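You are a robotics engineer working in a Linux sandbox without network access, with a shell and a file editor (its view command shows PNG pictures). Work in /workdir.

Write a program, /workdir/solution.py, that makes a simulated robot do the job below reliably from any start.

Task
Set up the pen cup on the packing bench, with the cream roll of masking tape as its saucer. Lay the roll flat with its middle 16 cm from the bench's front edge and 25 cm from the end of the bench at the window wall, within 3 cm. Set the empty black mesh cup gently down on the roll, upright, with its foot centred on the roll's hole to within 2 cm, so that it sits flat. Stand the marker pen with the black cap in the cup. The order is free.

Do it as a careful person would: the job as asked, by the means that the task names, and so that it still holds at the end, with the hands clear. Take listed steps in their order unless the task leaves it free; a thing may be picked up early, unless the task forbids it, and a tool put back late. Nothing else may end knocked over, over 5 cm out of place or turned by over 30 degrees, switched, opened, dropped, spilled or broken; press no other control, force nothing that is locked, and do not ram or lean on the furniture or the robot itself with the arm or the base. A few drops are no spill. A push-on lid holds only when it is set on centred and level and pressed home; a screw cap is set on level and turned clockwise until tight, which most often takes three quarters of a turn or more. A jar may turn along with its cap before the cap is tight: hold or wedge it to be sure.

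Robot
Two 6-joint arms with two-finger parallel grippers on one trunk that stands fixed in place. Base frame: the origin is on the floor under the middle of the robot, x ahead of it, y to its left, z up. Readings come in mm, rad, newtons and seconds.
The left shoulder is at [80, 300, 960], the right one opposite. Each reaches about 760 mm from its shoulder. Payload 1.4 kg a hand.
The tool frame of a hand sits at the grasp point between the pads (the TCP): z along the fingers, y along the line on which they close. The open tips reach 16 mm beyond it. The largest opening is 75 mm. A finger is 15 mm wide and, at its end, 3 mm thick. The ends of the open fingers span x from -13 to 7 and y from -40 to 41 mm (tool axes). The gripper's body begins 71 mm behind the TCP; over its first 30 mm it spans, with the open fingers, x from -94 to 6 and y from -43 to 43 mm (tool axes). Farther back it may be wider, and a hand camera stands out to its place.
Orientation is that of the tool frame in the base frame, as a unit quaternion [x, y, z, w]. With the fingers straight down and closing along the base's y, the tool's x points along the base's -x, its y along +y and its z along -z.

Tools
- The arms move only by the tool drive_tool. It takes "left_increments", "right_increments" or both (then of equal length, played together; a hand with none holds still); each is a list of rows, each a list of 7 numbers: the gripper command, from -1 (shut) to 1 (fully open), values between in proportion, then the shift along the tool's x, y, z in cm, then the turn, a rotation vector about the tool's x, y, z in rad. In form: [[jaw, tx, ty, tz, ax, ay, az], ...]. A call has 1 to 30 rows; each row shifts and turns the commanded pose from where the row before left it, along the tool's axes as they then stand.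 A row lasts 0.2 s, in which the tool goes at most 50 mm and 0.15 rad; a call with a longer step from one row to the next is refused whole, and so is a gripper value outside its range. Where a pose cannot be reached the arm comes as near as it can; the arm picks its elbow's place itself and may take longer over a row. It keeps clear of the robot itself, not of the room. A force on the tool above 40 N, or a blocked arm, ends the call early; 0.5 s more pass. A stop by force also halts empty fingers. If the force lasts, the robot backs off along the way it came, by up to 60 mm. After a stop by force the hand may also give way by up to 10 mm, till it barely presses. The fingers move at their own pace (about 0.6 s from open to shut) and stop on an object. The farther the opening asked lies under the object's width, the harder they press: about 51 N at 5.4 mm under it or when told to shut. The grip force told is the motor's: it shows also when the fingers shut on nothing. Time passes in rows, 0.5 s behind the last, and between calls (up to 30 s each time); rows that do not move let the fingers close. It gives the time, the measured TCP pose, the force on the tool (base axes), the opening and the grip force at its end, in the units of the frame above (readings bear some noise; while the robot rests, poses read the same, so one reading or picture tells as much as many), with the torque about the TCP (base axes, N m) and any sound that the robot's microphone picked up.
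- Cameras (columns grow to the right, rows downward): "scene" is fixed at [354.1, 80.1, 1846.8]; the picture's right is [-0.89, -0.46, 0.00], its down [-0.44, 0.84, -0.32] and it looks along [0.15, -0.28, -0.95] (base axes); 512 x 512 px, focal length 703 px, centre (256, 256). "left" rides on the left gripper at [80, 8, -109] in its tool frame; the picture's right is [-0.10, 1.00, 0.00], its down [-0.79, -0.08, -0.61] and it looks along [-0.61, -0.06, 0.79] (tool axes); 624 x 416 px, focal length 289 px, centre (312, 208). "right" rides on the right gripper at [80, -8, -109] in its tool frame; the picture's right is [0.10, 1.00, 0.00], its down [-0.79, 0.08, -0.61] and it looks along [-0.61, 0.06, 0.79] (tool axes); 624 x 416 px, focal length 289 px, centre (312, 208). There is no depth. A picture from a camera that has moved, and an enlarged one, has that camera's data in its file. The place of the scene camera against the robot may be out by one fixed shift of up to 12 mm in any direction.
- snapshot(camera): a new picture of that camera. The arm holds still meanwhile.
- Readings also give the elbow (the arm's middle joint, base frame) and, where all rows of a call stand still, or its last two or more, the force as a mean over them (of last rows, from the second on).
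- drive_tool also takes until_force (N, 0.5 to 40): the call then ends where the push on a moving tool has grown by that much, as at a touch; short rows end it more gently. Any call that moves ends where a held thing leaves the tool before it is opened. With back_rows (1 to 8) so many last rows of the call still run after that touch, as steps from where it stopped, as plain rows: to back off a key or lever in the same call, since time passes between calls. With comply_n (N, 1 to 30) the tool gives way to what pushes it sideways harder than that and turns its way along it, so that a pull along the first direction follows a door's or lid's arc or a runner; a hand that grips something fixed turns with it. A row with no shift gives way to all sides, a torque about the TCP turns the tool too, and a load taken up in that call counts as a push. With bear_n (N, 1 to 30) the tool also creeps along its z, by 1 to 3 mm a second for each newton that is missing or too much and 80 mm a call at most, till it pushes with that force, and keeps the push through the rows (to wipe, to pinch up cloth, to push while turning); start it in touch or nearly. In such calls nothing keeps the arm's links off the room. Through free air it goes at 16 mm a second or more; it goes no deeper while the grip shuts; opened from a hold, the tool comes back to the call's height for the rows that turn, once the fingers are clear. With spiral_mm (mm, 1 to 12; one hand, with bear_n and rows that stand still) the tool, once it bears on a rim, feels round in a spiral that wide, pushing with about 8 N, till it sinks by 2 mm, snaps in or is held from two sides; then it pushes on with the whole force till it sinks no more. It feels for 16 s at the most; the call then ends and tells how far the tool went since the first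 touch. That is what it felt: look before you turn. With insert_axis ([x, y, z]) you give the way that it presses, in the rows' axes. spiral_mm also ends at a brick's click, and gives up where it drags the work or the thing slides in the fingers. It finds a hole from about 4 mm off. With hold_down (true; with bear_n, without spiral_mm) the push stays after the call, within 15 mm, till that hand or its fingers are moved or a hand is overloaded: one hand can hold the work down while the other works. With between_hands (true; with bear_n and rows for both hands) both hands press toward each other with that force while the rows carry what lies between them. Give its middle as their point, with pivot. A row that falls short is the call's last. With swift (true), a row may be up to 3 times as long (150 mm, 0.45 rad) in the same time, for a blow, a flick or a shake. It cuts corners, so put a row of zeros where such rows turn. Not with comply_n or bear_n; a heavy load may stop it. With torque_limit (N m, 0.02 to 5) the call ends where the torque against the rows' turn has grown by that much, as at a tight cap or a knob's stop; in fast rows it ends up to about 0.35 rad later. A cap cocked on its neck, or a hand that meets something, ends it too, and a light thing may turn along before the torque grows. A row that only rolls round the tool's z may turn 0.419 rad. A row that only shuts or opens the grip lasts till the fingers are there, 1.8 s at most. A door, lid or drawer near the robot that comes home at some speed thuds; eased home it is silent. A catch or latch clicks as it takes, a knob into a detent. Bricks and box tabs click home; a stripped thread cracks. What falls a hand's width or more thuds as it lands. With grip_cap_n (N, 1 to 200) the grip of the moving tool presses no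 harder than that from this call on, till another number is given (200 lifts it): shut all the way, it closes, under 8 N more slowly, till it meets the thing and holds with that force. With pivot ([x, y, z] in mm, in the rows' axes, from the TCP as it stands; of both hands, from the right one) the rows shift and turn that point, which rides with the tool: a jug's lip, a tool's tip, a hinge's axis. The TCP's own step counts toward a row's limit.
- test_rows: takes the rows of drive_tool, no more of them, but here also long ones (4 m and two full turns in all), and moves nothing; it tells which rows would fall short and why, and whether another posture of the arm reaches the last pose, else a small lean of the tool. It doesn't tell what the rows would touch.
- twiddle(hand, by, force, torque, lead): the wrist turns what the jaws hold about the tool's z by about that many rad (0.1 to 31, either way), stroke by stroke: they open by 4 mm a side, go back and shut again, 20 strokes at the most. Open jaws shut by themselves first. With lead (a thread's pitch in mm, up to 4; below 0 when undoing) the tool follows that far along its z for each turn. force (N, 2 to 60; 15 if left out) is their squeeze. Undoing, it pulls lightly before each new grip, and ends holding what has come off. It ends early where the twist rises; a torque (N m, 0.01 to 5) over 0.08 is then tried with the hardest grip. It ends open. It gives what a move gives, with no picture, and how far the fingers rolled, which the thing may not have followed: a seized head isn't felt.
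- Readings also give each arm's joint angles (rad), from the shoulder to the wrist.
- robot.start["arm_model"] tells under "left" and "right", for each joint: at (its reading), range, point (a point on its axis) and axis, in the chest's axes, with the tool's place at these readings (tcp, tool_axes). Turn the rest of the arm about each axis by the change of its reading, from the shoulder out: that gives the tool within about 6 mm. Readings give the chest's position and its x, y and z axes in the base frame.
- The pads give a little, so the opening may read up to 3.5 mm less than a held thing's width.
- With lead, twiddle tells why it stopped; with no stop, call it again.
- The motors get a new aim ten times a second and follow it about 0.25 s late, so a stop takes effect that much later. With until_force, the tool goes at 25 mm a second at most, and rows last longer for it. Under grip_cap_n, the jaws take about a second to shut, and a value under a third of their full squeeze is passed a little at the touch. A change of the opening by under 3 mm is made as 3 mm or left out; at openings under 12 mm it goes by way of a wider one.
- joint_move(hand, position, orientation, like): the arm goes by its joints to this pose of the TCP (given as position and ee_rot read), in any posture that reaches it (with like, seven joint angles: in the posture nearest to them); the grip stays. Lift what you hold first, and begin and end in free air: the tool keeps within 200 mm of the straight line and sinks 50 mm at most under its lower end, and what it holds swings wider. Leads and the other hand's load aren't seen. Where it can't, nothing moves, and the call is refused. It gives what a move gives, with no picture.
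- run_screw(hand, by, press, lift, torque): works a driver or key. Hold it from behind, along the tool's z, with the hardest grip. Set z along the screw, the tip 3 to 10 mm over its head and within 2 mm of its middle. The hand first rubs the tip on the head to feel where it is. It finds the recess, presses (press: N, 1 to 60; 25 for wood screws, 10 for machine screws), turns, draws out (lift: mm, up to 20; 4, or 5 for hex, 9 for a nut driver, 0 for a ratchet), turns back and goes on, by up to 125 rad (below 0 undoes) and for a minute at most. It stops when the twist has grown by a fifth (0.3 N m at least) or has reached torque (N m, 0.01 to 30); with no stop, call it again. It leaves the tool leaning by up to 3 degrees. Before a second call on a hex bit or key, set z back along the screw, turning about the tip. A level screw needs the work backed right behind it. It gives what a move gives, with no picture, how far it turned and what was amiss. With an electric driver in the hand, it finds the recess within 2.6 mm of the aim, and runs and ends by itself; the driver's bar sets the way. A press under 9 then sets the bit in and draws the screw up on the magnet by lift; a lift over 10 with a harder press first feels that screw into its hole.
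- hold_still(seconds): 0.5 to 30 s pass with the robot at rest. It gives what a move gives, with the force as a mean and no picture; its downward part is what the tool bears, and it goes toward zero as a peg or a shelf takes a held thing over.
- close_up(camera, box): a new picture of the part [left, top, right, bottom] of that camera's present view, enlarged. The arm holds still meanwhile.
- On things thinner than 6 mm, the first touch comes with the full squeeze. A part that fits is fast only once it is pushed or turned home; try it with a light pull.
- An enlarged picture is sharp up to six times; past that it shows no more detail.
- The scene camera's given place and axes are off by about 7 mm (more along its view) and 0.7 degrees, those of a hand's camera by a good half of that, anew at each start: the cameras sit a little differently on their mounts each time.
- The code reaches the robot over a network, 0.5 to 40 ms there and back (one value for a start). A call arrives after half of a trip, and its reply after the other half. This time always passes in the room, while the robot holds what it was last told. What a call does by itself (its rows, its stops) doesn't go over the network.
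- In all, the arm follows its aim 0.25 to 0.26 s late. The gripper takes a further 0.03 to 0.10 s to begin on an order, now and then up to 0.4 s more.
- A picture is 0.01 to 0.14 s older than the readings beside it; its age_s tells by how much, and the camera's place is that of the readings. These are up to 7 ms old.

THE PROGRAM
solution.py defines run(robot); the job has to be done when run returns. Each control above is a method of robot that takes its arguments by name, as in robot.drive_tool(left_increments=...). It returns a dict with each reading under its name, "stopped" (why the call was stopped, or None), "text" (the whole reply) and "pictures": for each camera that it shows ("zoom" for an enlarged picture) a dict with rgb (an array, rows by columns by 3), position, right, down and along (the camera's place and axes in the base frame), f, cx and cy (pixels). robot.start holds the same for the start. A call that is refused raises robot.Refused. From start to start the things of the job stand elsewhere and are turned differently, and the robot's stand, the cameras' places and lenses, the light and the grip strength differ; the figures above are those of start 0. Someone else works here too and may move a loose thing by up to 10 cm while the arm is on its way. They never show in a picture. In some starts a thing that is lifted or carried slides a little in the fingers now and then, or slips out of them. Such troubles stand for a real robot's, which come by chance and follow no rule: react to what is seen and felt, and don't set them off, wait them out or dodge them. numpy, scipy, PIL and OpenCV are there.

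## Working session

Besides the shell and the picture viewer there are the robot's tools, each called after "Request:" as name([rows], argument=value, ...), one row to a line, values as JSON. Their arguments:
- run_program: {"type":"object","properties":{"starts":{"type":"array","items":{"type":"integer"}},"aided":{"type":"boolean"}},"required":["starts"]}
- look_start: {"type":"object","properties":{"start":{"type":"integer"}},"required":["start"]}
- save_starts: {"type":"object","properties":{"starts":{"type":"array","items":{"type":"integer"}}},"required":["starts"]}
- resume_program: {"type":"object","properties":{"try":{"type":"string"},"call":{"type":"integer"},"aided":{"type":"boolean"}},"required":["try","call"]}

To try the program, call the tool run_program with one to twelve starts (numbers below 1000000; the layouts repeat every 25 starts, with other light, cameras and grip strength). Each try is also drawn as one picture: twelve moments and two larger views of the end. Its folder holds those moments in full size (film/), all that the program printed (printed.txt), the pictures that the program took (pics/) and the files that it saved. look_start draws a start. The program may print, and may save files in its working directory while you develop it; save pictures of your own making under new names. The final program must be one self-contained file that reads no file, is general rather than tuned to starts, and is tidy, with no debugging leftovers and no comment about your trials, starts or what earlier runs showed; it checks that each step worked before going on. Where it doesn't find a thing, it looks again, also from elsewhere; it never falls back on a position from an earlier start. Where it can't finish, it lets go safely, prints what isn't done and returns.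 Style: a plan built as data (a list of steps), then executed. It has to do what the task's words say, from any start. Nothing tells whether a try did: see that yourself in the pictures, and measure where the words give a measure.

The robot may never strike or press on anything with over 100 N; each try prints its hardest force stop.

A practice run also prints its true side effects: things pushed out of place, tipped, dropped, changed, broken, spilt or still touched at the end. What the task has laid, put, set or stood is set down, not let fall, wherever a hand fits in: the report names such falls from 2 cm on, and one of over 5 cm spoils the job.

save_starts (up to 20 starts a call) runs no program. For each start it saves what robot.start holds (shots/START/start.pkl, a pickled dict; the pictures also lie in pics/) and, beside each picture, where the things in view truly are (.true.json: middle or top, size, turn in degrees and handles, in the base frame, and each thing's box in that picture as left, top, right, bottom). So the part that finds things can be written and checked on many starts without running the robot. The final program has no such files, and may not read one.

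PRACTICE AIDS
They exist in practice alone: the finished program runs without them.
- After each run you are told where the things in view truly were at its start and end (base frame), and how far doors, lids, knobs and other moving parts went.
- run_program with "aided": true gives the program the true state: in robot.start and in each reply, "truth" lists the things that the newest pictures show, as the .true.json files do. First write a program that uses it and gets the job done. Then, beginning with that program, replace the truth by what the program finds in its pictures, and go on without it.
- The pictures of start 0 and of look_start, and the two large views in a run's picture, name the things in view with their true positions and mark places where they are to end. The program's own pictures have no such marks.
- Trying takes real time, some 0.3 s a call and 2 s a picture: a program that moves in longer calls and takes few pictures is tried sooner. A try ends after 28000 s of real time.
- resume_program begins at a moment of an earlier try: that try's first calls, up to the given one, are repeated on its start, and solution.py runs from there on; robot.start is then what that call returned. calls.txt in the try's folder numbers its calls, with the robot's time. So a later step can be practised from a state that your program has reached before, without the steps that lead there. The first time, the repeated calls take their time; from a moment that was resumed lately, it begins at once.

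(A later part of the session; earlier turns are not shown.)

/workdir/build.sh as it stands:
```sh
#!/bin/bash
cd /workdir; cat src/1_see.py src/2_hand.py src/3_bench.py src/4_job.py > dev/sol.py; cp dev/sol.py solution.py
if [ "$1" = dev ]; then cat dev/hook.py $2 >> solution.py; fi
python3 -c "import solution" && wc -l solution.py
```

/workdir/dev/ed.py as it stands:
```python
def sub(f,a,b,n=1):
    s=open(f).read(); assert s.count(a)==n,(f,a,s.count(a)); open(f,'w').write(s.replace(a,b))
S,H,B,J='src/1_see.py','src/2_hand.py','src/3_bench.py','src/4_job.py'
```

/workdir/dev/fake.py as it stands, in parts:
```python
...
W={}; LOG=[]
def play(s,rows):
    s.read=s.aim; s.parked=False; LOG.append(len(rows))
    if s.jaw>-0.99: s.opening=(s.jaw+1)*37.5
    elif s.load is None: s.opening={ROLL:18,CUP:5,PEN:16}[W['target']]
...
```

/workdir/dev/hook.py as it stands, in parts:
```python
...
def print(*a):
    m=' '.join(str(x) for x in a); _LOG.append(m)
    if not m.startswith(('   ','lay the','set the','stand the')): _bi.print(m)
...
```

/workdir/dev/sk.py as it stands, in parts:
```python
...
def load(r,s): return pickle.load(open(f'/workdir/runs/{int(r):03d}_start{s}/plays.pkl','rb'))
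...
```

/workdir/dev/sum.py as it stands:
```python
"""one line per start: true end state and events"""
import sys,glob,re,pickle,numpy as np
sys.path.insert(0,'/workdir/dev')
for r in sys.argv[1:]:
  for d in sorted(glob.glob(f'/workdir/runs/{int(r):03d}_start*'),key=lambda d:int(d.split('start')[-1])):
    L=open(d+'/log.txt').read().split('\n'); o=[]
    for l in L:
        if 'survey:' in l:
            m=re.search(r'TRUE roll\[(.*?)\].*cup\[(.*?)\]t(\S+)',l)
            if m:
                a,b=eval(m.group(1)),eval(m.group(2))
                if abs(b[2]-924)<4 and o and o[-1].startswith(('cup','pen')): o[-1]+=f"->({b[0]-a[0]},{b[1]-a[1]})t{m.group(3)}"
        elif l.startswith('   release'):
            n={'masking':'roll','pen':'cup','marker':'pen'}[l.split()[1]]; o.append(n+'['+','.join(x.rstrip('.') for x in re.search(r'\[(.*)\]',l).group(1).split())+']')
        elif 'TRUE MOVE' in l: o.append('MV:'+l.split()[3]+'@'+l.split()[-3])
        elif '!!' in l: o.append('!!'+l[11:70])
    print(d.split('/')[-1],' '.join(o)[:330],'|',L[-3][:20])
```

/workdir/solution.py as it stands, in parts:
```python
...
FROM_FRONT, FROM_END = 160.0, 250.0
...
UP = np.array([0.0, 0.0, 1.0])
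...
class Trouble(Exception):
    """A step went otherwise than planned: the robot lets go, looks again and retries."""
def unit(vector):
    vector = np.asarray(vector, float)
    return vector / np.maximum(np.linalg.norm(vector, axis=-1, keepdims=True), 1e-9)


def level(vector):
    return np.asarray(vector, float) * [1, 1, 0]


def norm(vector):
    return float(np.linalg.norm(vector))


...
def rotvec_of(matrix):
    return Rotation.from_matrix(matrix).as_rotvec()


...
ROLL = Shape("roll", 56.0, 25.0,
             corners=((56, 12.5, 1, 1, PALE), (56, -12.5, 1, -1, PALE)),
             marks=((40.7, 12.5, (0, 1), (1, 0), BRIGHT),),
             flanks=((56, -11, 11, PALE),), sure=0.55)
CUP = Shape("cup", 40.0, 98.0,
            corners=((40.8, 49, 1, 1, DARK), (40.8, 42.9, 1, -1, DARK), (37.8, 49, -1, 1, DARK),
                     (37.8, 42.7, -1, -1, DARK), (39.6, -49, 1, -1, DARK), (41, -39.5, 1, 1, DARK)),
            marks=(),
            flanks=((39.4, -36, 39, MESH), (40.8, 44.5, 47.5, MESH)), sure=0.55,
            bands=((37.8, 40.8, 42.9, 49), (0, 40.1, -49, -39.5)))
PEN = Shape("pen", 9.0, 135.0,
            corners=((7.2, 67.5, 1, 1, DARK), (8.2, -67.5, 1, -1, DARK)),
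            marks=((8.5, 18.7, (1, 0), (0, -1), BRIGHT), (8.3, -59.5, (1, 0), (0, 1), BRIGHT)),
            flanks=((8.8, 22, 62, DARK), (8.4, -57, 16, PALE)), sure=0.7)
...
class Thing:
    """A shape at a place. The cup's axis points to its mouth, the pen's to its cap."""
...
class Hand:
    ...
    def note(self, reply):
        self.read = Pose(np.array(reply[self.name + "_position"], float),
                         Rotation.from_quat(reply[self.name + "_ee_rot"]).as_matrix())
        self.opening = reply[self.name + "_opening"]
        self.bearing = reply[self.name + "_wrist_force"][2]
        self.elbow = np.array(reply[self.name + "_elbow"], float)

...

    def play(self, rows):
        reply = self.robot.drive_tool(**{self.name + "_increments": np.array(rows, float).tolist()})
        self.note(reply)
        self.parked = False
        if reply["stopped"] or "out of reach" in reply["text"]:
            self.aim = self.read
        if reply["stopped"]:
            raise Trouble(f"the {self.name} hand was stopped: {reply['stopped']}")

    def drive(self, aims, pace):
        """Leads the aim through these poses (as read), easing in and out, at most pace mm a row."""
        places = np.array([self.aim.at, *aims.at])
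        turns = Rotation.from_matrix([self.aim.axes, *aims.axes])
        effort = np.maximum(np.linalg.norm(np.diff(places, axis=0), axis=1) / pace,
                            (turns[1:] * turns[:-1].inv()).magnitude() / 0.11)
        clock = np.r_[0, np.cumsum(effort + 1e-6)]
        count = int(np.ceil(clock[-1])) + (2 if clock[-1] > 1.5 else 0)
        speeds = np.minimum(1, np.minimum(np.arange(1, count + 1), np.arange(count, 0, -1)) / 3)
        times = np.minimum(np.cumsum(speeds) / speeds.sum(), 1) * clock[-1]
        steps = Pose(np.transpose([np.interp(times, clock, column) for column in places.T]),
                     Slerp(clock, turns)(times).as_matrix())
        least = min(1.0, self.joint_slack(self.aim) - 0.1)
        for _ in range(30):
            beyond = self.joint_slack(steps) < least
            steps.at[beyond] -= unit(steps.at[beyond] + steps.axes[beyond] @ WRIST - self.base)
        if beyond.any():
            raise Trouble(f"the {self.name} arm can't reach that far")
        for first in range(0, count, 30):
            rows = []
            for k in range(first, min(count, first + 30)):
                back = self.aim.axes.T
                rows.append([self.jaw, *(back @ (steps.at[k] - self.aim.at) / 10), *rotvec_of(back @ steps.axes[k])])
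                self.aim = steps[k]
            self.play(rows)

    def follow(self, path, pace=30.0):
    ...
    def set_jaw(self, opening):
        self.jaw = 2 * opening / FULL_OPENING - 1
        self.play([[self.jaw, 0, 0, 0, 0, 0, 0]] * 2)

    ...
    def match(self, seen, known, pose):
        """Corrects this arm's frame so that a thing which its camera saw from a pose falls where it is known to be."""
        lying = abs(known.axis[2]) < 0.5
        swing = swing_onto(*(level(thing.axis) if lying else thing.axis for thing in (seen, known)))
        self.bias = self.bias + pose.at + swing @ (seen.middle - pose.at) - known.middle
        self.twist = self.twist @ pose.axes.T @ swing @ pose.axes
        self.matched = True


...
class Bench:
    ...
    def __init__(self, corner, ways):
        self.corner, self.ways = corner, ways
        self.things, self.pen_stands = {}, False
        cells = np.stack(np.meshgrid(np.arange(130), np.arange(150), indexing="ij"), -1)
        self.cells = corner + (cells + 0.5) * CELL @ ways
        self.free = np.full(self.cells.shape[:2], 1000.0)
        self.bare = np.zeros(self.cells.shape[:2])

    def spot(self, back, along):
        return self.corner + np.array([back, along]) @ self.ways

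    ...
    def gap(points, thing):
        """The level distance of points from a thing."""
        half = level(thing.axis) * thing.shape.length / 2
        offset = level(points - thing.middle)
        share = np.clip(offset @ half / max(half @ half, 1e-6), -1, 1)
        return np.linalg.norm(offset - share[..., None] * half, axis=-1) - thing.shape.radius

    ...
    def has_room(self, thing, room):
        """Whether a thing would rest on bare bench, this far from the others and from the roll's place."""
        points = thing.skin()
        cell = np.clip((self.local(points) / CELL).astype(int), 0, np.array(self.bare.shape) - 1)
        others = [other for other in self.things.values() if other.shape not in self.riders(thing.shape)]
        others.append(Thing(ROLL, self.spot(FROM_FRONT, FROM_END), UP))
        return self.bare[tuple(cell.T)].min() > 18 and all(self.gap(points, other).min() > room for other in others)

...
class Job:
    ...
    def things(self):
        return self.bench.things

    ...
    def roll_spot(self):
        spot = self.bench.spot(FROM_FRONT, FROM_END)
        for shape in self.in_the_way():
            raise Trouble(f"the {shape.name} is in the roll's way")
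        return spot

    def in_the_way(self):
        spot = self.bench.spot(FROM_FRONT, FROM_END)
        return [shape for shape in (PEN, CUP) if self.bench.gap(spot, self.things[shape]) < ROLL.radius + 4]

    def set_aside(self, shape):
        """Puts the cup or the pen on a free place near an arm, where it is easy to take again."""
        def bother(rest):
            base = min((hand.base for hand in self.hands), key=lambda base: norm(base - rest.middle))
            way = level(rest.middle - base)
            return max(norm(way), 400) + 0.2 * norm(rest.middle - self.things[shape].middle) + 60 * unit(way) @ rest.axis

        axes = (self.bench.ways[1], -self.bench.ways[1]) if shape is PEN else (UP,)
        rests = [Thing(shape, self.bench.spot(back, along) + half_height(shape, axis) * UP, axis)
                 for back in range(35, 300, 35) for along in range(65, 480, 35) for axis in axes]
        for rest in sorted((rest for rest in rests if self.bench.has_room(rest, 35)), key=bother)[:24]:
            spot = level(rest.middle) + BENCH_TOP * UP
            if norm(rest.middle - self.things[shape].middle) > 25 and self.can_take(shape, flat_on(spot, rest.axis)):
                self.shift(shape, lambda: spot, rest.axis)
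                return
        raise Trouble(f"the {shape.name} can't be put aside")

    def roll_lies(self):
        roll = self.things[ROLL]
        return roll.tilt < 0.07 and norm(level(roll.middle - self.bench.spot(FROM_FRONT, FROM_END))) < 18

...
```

```bash
cd /workdir && python3 dev/sum.py 15; for s in 25 39; do grep -n -B22 -A3 "doesn't get where" runs/015_start$s/log.txt | grep -v "^[0-9]*-      v" | cut -c1-230; echo; done; cat dev/pl.py
```

```text
015_start25 roll[0,0,-1] cup[1,0,0] cup[-1,0,-1]->(6,-1)t0 MV:marker@125 pen[0,0,0]->(6,-1)t0 pen[-1,0,-4]->(6,-1)t0 !!243 stopped in row 5 (right hand): the held thing left the  pen[3,-2,0]->(6,-1)t0 | all done
015_start37 roll[0,0,-1] cup[-1,1,-2] cup[-1,0,-1]->(5,-4)t0 pen[0,0,0]->(5,-4)t0 pen[0,0,-2]->(5,-4)t0 pen[1,-4,-1]->(6,-4)t0 | all done
015_start39 roll[0,0,-1] MV:pen@63 cup[0,0,0] cup[1,0,0]->(11,1)t0 pen[0,0,0]->(11,1)t0 pen[0,0,0]->(11,1)t0 !!260 stopped in row 4 (right hand): the held thing left the  pen[5,-1,0]->(11,1)t0 | all done
015_start42 roll[0,0,-1] cup[0,0,-1] cup[0,0,0]->(8,0)t0 pen[1,0,0]->(8,0)t0 pen[0,0,-2]->(8,0)t0 pen[6,0,-1]->(8,0)t0 | all done
231-   [218 t233] choose: right tilt 6 turn 0 side 1
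235-   [222 t242] recheck: saw roll pen cup
237-   [222 t242] match: right pen d[ 0.7 -2.  -1. ] 0.3deg bias [-4.  11.9 -3.2] twist [ 1.3  1.3 -3.3] mounts 5
238-   [222 t242] choose: right tilt 6 turn 0 side 1
240-   [225 t244] match: right pen d[-1.5  0.3  1.2] 0.2deg bias [-5.4 12.2 -2. ] twist [ 1.3  1.3 -3.4] mounts 5
241-   [228 t248] sink: miss [0.9 1.6 0.6] [-0.1  0.   0.2] lag [ 0.3 -0.3 -0. ] F 0.5
243-   [229 t248] match: right pen d[-0.6  1.  -0. ] 0.3deg bias [-6.  13.2 -2.1] twist [ 1.3  1.3 -3.4] mounts 5
244-   [237 t254] sink: miss [0.8 0.7 0.9] [-0.2 -0.3 -0.1] lag [ 0.8 -0.   5. ] F 2.7
245-   [238 t256] set_jaw: 0 -> 15.9
247-   [241 t259] check_load: [49.6  2.7 15. ] [0.996, 0.016, 0.085] tilt 88.9 err [ 2.4 -2.   2.5] open 15.6 TRUE roll[552, -47, 862]t0 cup[558, -48, 924]t0 pen[423, -127, 884]t2
250-   [242 t259] recheck: saw cup
251-   !! call 243 stopped in row 5 (right hand): the held thing left the tool; the commanded pose is now the measured one ['stopped in row 5 (right hand): the held thing left the tool; the commanded pose is now the measured one']
252-the right hand was stopped: stopped in row 5 (right hand): the held thing left the tool; the commanded pose is now the measured one
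253:the right hand doesn't get where it is sent

262-   [240 t267] recheck: saw cup
267-   [242 t272] recheck: saw roll cup pen
268-   [242 t272] match: right pen d[ 0.7 -0.5  0.7] 0.1deg bias [-3.2 -5.4 -1. ] twist [-0.   0.3 -0. ] mounts 5
269-   [243 t276] choose: right tilt 2 turn 0 side 1
271-   [246 t278] match: right pen d[ 0.1  0.9 -0.1] 0.2deg bias [-2.9 -4.6 -1. ] twist [-0.   0.3 -0.2] mounts 5
272-   [250 t283] sink: miss [1.1 0.9 0.4] [-0.1 -0.2 -0.2] lag [0.3 0.  5.2] F 2.4
274-   [251 t283] match: right pen d[-1.   0.1 -0.5] 0.2deg bias [-3.9 -4.5 -1.6] twist [-0.   0.3 -0.2] mounts 5
275-   [254 t285] sink: miss [ 0.4 -0.4  0.8] [-0.2  0.2  0.1] lag [-0.3 -0.8  2.9] F -0.1
276-   [255 t286] set_jaw: 0 -> 15.6
278-   [258 t290] check_load: [47.3 -0.4 11.6] [0.999, 0.009, 0.038] tilt 89.6 err [-0.2  0.3  0.7] open 15.6 TRUE roll[555, -96, 862]t0 cup[566, -95, 924]t0 pen[425, -140, 885]t0
280-   [259 t290] recheck: saw cup
281-   !! call 260 stopped in row 4 (right hand): the held thing left the tool; the commanded pose is now the measured one ['stopped in row 4 (right hand): the held thing left the tool; the commanded pose is now the measured one']
282-the right hand was stopped: stopped in row 4 (right hand): the held thing left the tool; the commanded pose is now the measured one
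283:the right hand doesn't get where it is sent

"""pl.py RUN START from to : plays"""
import sys,glob,pickle,numpy as np
sys.path.insert(0,'/workdir/dev'); import sol
np.set_printoptions(precision=1,suppress=True,linewidth=220)
d=glob.glob(f'/workdir/runs/{int(sys.argv[1]):03d}_start{sys.argv[2]}')[0]
P=pickle.load(open(d+'/plays.pkl','rb'))
for p in P:
    if int(sys.argv[3])<=p['n']<=int(sys.argv[4]):
        h=sol.Hand.__new__(sol.Hand); h.base=np.array([60,300 if p['hand']=='left' else -300,960.])
        print(p['n'],p['hand'][0],p['rows'],'read',p['read'],'lag',p['read']-p['aim'],'z',p['readR'][:,2].round(2).tolist(),'sl %.0f'%h.joint_slack(sol.Pose(p['aim'],p['aimR'])),'q',np.round(p['q'],2).tolist(),'op',p['open'],'Fz',p['force'][2],p['truth'].get('pen'))
```

```bash
cd /workdir && python3 dev/pl.py 15 25 238 252 | cut -c1-210; echo; python3 dev/pl.py 15 39 255 268 | cut -c1-210
```

```text
238 r 2 read [420.8 -69.2 868. ] lag [4.7 1.1 4.6] z [0.0, -0.08, -1.0] sl 28 q [0.67, 0.83, 0.0, 1.11, 1.24, 1.64, -0.88] op 15.9 Fz 2.7 ([426.0, -126.0, 859.0], 3)
239 r 7 read [411.6 -76.  876.6] lag [ -1.1  -3.7 -10.8] z [-0.03, -0.11, -0.99] sl 21 q [0.67, 0.82, 0.0, 1.11, 1.31, 1.64, -0.88] op 15.6 Fz -3.2 ([417.0, -133.0, 868.0], 2)
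240 r 5 read [417.6 -70.7 894.3] lag [-0.8 -3.1 -8.5] z [0.0, -0.08, -1.0] sl 20 q [0.68, 0.8, 0.0, 1.06, 1.32, 1.64, -0.88] op 15.6 Fz -1.9 ([423.0, -127.0, 884.0], 2)
243 r 20 read [430.3 -72.2 939.4] lag [0. 0. 0.] z [0.03, -0.02, -1.0] sl 9 q [0.64, 0.79, 0.0, 0.89, 1.44, 1.61, -0.87] op 0.0 Fz -1.4 ([427.0, -120.0, 859.0], 0)
244 r 2 read [430.5 -72.1 939. ] lag [ 0.2  0.1 -0.4] z [0.04, -0.02, -1.0] sl 9 q [0.64, 0.79, 0.0, 0.89, 1.44, 1.61, -0.87] op 29.9 Fz 0.7 ([427.0, -120.0, 859.0], 0)
245 r 9 read [419.6 -80.  963.8] lag [ 1.2  1.1 -5.7] z [0.03, -0.03, -1.0] sl 1 q [0.64, 0.74, 0.0, 0.88, 1.52, 1.61, -0.87] op 29.9 Fz 1.5 ([427.0, -120.0, 859.0], 0)
246 r 5 read [417.1 -81.6 968.8] lag [ 0.4  1.  -5.5] z [0.03, -0.02, -1.0] sl 1 q [0.64, 0.72, 0.0, 0.89, 1.52, 1.61, -0.87] op 29.9 Fz 1.5 ([427.0, -120.0, 859.0], 0)
247 r 5 read [417.2 -81.8 969.9] lag [-1.   0.2 -4.5] z [0.04, -0.02, -1.0] sl 1 q [0.64, 0.72, 0.0, 0.89, 1.52, 1.61, -0.87] op 29.9 Fz -1.7 ([427.0, -120.0, 859.0], 0)
248 r 5 read [417.5 -81.7 969.9] lag [-1.4  0.1 -3.3] z [0.04, -0.02, -1.0] sl 2 q [0.64, 0.72, 0.0, 0.89, 1.52, 1.61, -0.87] op 29.9 Fz -0.2 ([427.0, -120.0, 859.0], 0)
249 r 5 read [418.4 -81.4 971.5] lag [-1.6 -0.3 -0.8] z [0.04, -0.02, -1.0] sl 2 q [0.64, 0.72, 0.0, 0.88, 1.52, 1.61, -0.87] op 29.9 Fz -0.3 ([427.0, -120.0, 859.0], 0)
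250 r 17 read [ 311.  -290.2 1004.6] lag [ 1.2 -0.2 -0.3] z [0.48, -0.0, -0.88] sl 37 q [0.05, -0.37, 0.0, 2.06, 0.96, 1.6, 0.04] op 29.9 Fz 2.2 ([427.0, -120.0, 859.0], 0)

255 r 2 read [438.4 -89.3 867.5] lag [-1.3 -1.4  2. ] z [-0.01, -0.04, -1.0] sl 28 q [0.59, 0.86, 0.0, 1.05, 1.26, 1.6, -0.76] op 15.6 Fz 0.3 ([427.0, -139.0, 859.0], 0)
256 r 7 read [433.7 -92.6 878.6] lag [ -2.5  -2.8 -10.9] z [-0.03, -0.05, -1.0] sl 20 q [0.59, 0.85, 0.0, 1.03, 1.31, 1.6, -0.76] op 15.6 Fz -2.5 ([423.0, -141.0, 870.0], 1)
257 r 5 read [435.7 -90.9 893.6] lag [-1.7 -2.4 -8.8] z [-0.01, -0.04, -1.0] sl 18 q [0.59, 0.84, 0.0, 0.99, 1.34, 1.6, -0.76] op 15.6 Fz -1.6 ([425.0, -140.0, 885.0], 0)
260 r 20 read [438.5 -90.2 930.6] lag [0. 0. 0.] z [0.01, -0.03, -1.0] sl 7 q [0.58, 0.83, 0.0, 0.85, 1.47, 1.6, -0.74] op 0.0 Fz -0.2 ([427.0, -134.0, 859.0], 0)
261 r 2 read [438.2 -90.2 930.7] lag [-0.3  0.   0.1] z [0.01, -0.03, -1.0] sl 7 q [0.58, 0.83, 0.0, 0.85, 1.47, 1.6, -0.74] op 30.0 Fz -0.8 ([427.0, -134.0, 859.0], 0)
262 r 9 read [425.  -99.  955.5] lag [ 1.4  1.  -4.5] z [-0.0, -0.03, -1.0] sl 1 q [0.58, 0.77, 0.0, 0.87, 1.52, 1.6, -0.74] op 30.0 Fz 1.3 ([427.0, -134.0, 859.0], 0)
263 r 6 read [ 422.8 -100.2  960.9] lag [-0.   0.3 -3.9] z [0.01, -0.02, -1.0] sl 1 q [0.59, 0.74, 0.0, 0.88, 1.52, 1.6, -0.74] op 30.0 Fz 2.1 ([427.0, -134.0, 859.0], 0)
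264 r 6 read [ 421.7 -101.7  960.2] lag [-0.9 -0.9 -3.3] z [0.0, -0.03, -1.0] sl 2 q [0.58, 0.74, 0.0, 0.89, 1.52, 1.6, -0.74] op 30.0 Fz -0.8 ([427.0, -134.0, 859.0], 0)
265 r 6 read [424.5 -99.  966.3] lag [-0.6 -0.4  2.7] z [0.02, -0.02, -1.0] sl 1 q [0.58, 0.74, 0.0, 0.86, 1.53, 1.6, -0.74] op 30.0 Fz -3.1 ([427.0, -134.0, 859.0], 0)
266 r 5 read [424.3 -99.7 961.8] lag [-0.4 -0.6  4. ] z [0.01, -0.02, -1.0] sl 2 q [0.58, 0.74, 0.0, 0.88, 1.52, 1.6, -0.74] op 30.0 Fz -2.6 ([427.0, -134.0, 859.0], 0)
267 r 15 read [ 309.3 -290.8 1006.1] lag [-0.7 -0.8  1. ] z [0.48, -0.0, -0.88] sl 38 q [0.05, -0.38, 0.0, 2.06, 0.96, 1.6, 0.04] op 30.0 Fz 1.8 ([427.0, -134.0, 859.0], 0)
```

```bash
cd /workdir && grep -n -B34 -A2 "roll has slipped" runs/014_start33/log.txt | cut -c1-200
```

```text
24-   [14 t13] choose: right tilt 30 turn 20 side 1
25-   ** TRUE MOVE masking tape [545.0, -142.0, 863.0] yaw 72.0 -> [565.0, -126.0, 862.0] yaw 71.0 call 14 tag None
26-      v13 refine cup d[-0.1 -0.  -0.1] q0.98 s1.00
27-      v13 refine pen d[-0.3 -0.4 -0. ] q0.98 s0.80
28-      v13 refine roll d[0. 0. 0.] q0.00 s0.00
29-      v13 search roll [ 578.3 -119.7  862.5] [-0.0, 0.0, 1.0] q0.54 s0.29
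30-   [18 t17] recheck: saw pen cup
31-      v12 search roll [ 568.1 -110.1  877.2] [-0.06, -0.05, 1.0] q0.86 s0.79
32-      v14 refine cup d[-0.1 -0.  -0.1] q0.98 s1.00
33-      v14 refine pen d[-0.3 -0.1 -0. ] q0.99 s1.00
34-      v14 refine roll d[ 0.8  4.1 -0. ] q0.04 s1.00
35-      v14 search roll [ 578.6 -120.2  862.6] [0.0, -0.0, 1.0] q0.77 s1.00
36-the roll has been moved by 41 mm
37-   [20 t20] recheck: saw pen cup roll
38-   [20 t20] choose: right tilt 30 turn 20 side 1
39-      v16 refine cup d[-0.2  0.  -0.1] q0.98 s0.93
40-      v16 refine pen d[-0.3 -0.4 -0. ] q0.98 s0.74
41-      v16 refine roll d[0. 0. 0.] q0.00 s0.00
42-      v16 search roll [499.8  -9.6 862.5] [-0.0, 0.0, 1.0] q0.21 s0.60
43-   [24 t25] recheck: saw pen cup
44-      v15 search roll [ 569.5 -110.9  874.2] [-0.06, -0.06, 1.0] q0.92 s0.82
45-      v17 refine cup d[-0.1 -0.  -0.1] q0.98 s1.00
46-      v17 refine pen d[-0.3 -0.1 -0. ] q0.99 s1.00
47-      v17 refine roll d[ 0. -0.  0.] q0.77 s1.00
48-   [26 t28] recheck: saw pen cup roll
49-   [26 t28] match: right roll d[-9.1  9.3 11.7] 4.8deg bias [-13.3   5.5   8.8] twist [ 1.6  4.4 -0.9] mounts 4
50-   [27 t31] choose: right tilt 30 turn 20 side 1
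51-      v18 search roll [ 581.3 -124.6  864.5] [-0.0, 0.0, 1.0] q0.96 s0.70
52-   [29 t33] match: right roll d[ 2.7 -4.4  2. ] 0.3deg bias [-10.9   1.3  10.5] twist [ 1.4  4.6 -0.8] mounts 5
53-   [33 t38] sink: miss [-1.1  0.3 -0. ] [-0.1  0.4  0.1] lag [-1.6  1.5  4.4] F 1.1
54-      v19 search roll [ 579.2 -120.3  862.1] [0.0, 0.0, 1.0] q0.98 s0.79
55-   [34 t38] match: right roll d[ 0.5 -0.1 -0.4] 0.2deg bias [-10.3   1.3  10. ] twist [ 1.3  4.5 -0.7] mounts 5
56-   [36 t40] sink: miss [0.5 0.2 0.7] [ 0.3 -0.1 -0. ] lag [-0.3  1.6  5.7] F 1.4
57-   [37 t42] set_jaw: 0 -> 18.3
58:the roll has slipped out of the fingers
59-      v20 search cup [ 705.5 -118.4  891.8] [-0.0, -0.0, 1.0] q0.98 s1.00
60-      v21 search cup [ 704.  -118.1  894.5] [0.02, -0.01, 1.0] q0.91 s1.00
```

```bash
cd /workdir && python3 - <<'EOF'
import pickle,numpy as np
np.set_printoptions(precision=1,suppress=True,linewidth=220)
P=pickle.load(open('runs/014_start33/plays.pkl','rb'))
for p in P:
    if 35<=p['n']<=44: print(p['n'],p['rows'],p['pose'],p['open'],p['force'],p['truth']['roll'])
EOF
grep -l "has slipped" runs/01[0-5]*/log.txt; grep -n "" runs/014_start33/calls.txt | sed -n 36,42p | cut -c1-200
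```

```text
35 2 [560.1 -76.6 880.8] 49.9 [0.0, 0.4, 2.7] ([565.0, -126.0, 862.0], 0)
36 1 [559.5 -77.7 873.6] 49.9 [5.4, 2.6, 1.4] ([565.0, -126.0, 862.0], 0)
37 2 [559.1 -77.5 872. ] 18.3 [-0.2, -0.7, 1.3] ([566.0, -124.0, 863.0], 0)
38 7 [550.8 -81.  875.5] 18.3 [-0.3, 0.8, -2.9] ([557.0, -128.0, 866.0], 3)
39 6 [554.1 -79.3 894.5] 12.9 [2.1, 0.9, -1.0] ([559.0, -128.0, 863.0], 0)
40 2 [555.6 -78.8 897.9] 30.0 [1.3, 1.3, -2.1] ([559.0, -128.0, 862.0], 0)
41 9 [559.4 -76.8 940. ] 30.0 [5.5, 2.5, -0.2] ([559.0, -128.0, 862.0], 0)
42 13 [ 324.3 -288.4  996. ] 30.0 [3.7, 0.6, 2.9] ([559.0, -128.0, 862.0], 0)
runs/014_start33/log.txt
36:36 40.4 s drive_tool
37:37 41.8 s drive_tool
38:38 43.7 s drive_tool
39:39 45.5 s drive_tool
40:40 46.6 s drive_tool
41:41 48.9 s drive_tool
42:42 52.2 s drive_tool
```

```bash
cd /workdir && python3 - <<'EOF'
import sys; sys.path.insert(0,'dev')
from ed import *
sub(H,'''    def play(self, rows):
        reply = self.robot.drive_tool(**{self.name + "_increments": np.array(rows, float).tolist()})
        self.note(reply)
        self.parked = False
        if reply["stopped"] or "out of reach" in reply["text"]:
            self.aim = self.read
        if reply["stopped"]:
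''','''    def play(self, aims):
        """Sends one row for each of these poses (as read)."""
        rows = [[self.jaw, *(a.axes.T @ (b.at - a.at) / 10), *rotvec_of(a.axes.T @ b.axes)]
                for a, b in zip([self.aim, *aims], aims)]
        reply = self.robot.drive_tool(**{self.name + "_increments": np.array(rows).tolist()})
        self.note(reply)
        self.parked = False
        self.aim = self.read if reply["stopped"] or "out of reach" in reply["text"] else aims[-1]
        if reply["stopped"]:
''')
sub(H,'''            rows = []
            for k in range(first, min(count, first + 30)):
                back = self.aim.axes.T
                rows.append([self.jaw, *(back @ (steps.at[k] - self.aim.at) / 10), *rotvec_of(back @ steps.axes[k])])
                self.aim = steps[k]
            self.play(rows)
''','''            self.play([steps[k] for k in range(first, min(count, first + 30))])
''')
sub(H,'''        self.play([[self.jaw, 0, 0, 0, 0, 0, 0]] * 2)''','''        self.play([self.aim] * 2)''')
sub(H,'''        """Corrects this arm's frame so that a thing which its camera saw from a pose falls where it is known to be."""''','''        """Corrects this arm's frame so that a thing seen from a pose falls where it is known to be."""''')
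sub(J,'''            return max(norm(way), 400) + 0.2 * norm(rest.middle - self.things[shape].middle) + 60 * unit(way) @ rest.axis
''','''            return max(norm(way), 400) + 0.2 * norm(rest.middle - now) + 60 * unit(way) @ rest.axis
''')
sub(J,'''        axes = (self.bench.ways[1], -self.bench.ways[1]) if shape is PEN else (UP,)
''','''        now = self.things[shape].middle
        axes = (self.bench.ways[1], -self.bench.ways[1]) if shape is PEN else (UP,)
''')
sub(J,'''            if norm(rest.middle - self.things[shape].middle) > 25 and''','''            if norm(rest.middle - now) > 25 and''')
sub(J,'''        spot = self.bench.spot(FROM_FRONT, FROM_END)
        for shape in self.in_the_way():
            raise Trouble(f"the {shape.name} is in the roll's way")
        return spot
''','''        blocking = self.in_the_way()
        if blocking:
            raise Trouble(f"the {blocking[0].name} is in the roll's way")
        return self.bench.goal
''')
sub(J,'''        spot = self.bench.spot(FROM_FRONT, FROM_END)
        return [shape for shape in (PEN, CUP) if self.bench.gap(spot, self.things[shape]) < ROLL.radius + 4]
''','''        return [shape for shape in (PEN, CUP) if self.bench.gap(self.bench.goal, self.things[shape]) < ROLL.radius + 4]
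''')
sub(J,'''norm(level(roll.middle - self.bench.spot(FROM_FRONT, FROM_END))) < 18''','''norm(level(roll.middle - self.bench.goal)) < 18''')
sub(B,'''Thing(ROLL, self.spot(FROM_FRONT, FROM_END), UP)''','''Thing(ROLL, self.goal, UP)''')
sub(B,'''        self.corner, self.ways = corner, ways
''','''        self.corner, self.ways = corner, ways
        self.goal = self.spot(FROM_FRONT, FROM_END)
''')
EOF
sed -i 's/^def play(s,rows):$/def play(s,rows):\n    s.aim=rows[-1]/' dev/fake.py
./build.sh; awk 'length>120{print FILENAME": "FNR": "length}' solution.py; python3 -m pyflakes solution.py 2>&1 | head; python3 - <<'EOF'
import ast,re
src=open('/workdir/solution.py').read(); t=ast.parse(src)
names=set()
for n in ast.walk(t):
    if isinstance(n,(ast.FunctionDef,ast.ClassDef)): names.add(n.name)
    if isinstance(n,ast.Name) and isinstance(n.ctx,ast.Store): names.add(n.id)
    if isinstance(n,ast.Attribute) and isinstance(n.ctx,ast.Store): names.add(n.attr)
    if isinstance(n,ast.alias): names.add(n.asname or n.name)
    if isinstance(n,ast.arg): names.add(n.arg)
print('used once:',[n for n in sorted(names) if len(re.findall(r'\b'+re.escape(n)+r'\b',src))<2])
EOF
grep -n "#" solution.py | cut -c1-150
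```

```text
1456 solution.py
python3.13: No module named pyflakes
used once: ['__getitem__']
56:# ---------------------------------------------------------------- the things and how they are seen
65:    corners: tuple  # radius, height, outer (1) or inner (-1) wall, upper (1) or lower (-1) face, cue
66:    marks: tuple    # radius, height, the face's normal, the way to the inner side (both radial, axial), cue
67:    flanks: tuple   # radius, from height, to height, cue
68:    sure: float     # share of the outline that has to match
69:    bands: tuple = ()  # inner and outer radius, from and to height, of black parts against which no edge shows
374:# ---------------------------------------------------------------- the arms
495:    # -- moving
572:    # -- what it is made of and what it holds
601:    # -- its camera
643:# ---------------------------------------------------------------- the bench and the room over it
675:        # From outside an edge, the wood ends at the lower side of the slab.
783:# ---------------------------------------------------------------- ways to take a thing and to put it down
788:    tilt: float     # of the fingers from the thing's axis (roll, cup) or from straight down (pen)
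789:    turn: float     # about the thing's axis
790:    side: int       # which wall, or towards which end of the pen the camera stands
791:    offset: float = 0.0  # of the grip on the pen from its middle
832:# The cup's foot is hardly wider than the roll's hole. It stands firm when it is a little off the middle, so that
833:# one side bears well, and when the pen leans to that side.
905:# ---------------------------------------------------------------- the job
907:RESTS = {  # how each thing may have come to rest: range of its tilt, range of its height over the bench, samples
929:    # -- looking
1003:            # The roll's known size tells how high the camera is over the bench.
1120:    # -- moving about
1148:    # -- taking and putting
1338:    # -- the steps
1406:        # The wrist sags anew when it is raised, so the cup is measured from near that posture, with room to spare.
```

```bash
cd /workdir && time python3 dev/fake.py 0 7 > /tmp/f.txt 2>&1; grep -c . /tmp/f.txt; grep "BAD\|^bad" /tmp/f.txt | cut -c1-250
```

```text
9
BAD 7 4 cup->[396.3 242.8] None 17 [('no hand can take the cup where it is', 7)]
bad 1
real	4m18.410s
user	7m57.673s
sys	0m3.262s
```

```bash
cd /workdir && python3 - <<'EOF'
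import glob,re,numpy as np,pickle
for d in sorted(glob.glob('runs/01[0-5]_*')+glob.glob('runs/009_*')):
    try: txt=open(d+'/log.txt').read()
    except: continue
    for name in ('pen pot','marker pen','masking tape'):
        ev=[m for m in re.finditer(r'TRUE MOVE '+name+r' \[(.*?)\] yaw (\S+) -> \[(.*?)\] yaw (\S+) call (\d+)',txt)]
        ev=[m for m in ev if abs(eval(m.group(1))[2]-eval(m.group(3))[2])<3]
        if ev:
            a=np.array(eval(ev[0].group(1))); b=np.array(eval(ev[-1].group(3)))
            if np.linalg.norm(b-a)>30 and int(ev[-1].group(5))-int(ev[0].group(5))<8: print(d[5:],name,a,'->',(b-a)[:2],'D %.0f -> %.0f'%(np.hypot(a[0]-80,a[1]+300),np.hypot(b[0]-80,b[1]+300)),'dyaw',float(ev[-1].group(4))-float(ev[0].group(2)))
EOF
```

```text
009_start11 masking tape [ 499. -211.  862.] -> [ 87. -21.] D 428 -> 511 dyaw 3.0
009_start2 masking tape [ 448. -105.  862.] -> [ 82. -19.] D 416 -> 483 dyaw 2.0
009_start8 masking tape [ 498. -190.  863.] -> [ 66. -39.] D 432 -> 489 dyaw -3.0
010_start11 pen pot [684. -85. 899.] -> [79. 35.] D 641 -> 727 dyaw 2.0
010_start14 masking tape [ 536. -198.  862.] -> [-21.  63.] D 467 -> 465 dyaw 0.0
010_start15 marker pen [586. -49. 947.] -> [-33.  -8.] D 565 -> 532 dyaw -123.0
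010_start15 masking tape [ 542. -155.  862.] -> [59. 66.] D 484 -> 562 dyaw -2.0
011_start17 marker pen [361.  21. 859.] -> [  8. -93.] D 427 -> 368 dyaw 0.0
011_start18 masking tape [ 496. -233.  862.] -> [18. 76.] D 421 -> 457 dyaw 2.0
011_start21 masking tape [ 459. -133.  862.] -> [-46. -19.] D 414 -> 364 dyaw -1.0
011_start24 masking tape [ 433. -184.  862.] -> [ 70. -41.] D 372 -> 430 dyaw -4.0
012_start1 pen pot [ 655. -268.  899.] -> [ 1. 94.] D 576 -> 590 dyaw -3.0
012_start9 pen pot [713. -48. 899.] -> [-50.  45.] D 681 -> 654 dyaw 2.0
013_start31 masking tape [ 507. -173.  862.] -> [ 35. -51.] D 445 -> 468 dyaw 0.0
013_start47 masking tape [ 540. -194.  862.] -> [44. 67.] D 472 -> 533 dyaw 0.0
013_start48 masking tape [ 337. -169.  862.] -> [ 30. -54.] D 288 -> 297 dyaw -1.0
014_start26 masking tape [ 472. -156.  862.] -> [ 28. -76.] D 418 -> 425 dyaw 0.0
014_start27 masking tape [ 448. -105.  862.] -> [63. 36.] D 416 -> 489 dyaw 0.0
014_start30 masking tape [ 529. -244.  862.] -> [50. 54.] D 452 -> 511 dyaw 1.0
014_start33 masking tape [ 491. -186.  862.] -> [74. 60.] D 427 -> 515 dyaw 3.0
014_start34 masking tape [ 479. -229.  862.] -> [52. 38.] D 405 -> 464 dyaw 4.0
015_start25 marker pen [406. -24. 859.] -> [ 56. -70.] D 427 -> 434 dyaw 7.0
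015_start39 pen pot [ 669. -309.  899.] -> [-7. 97.] D 589 -> 589 dyaw 0.0
```

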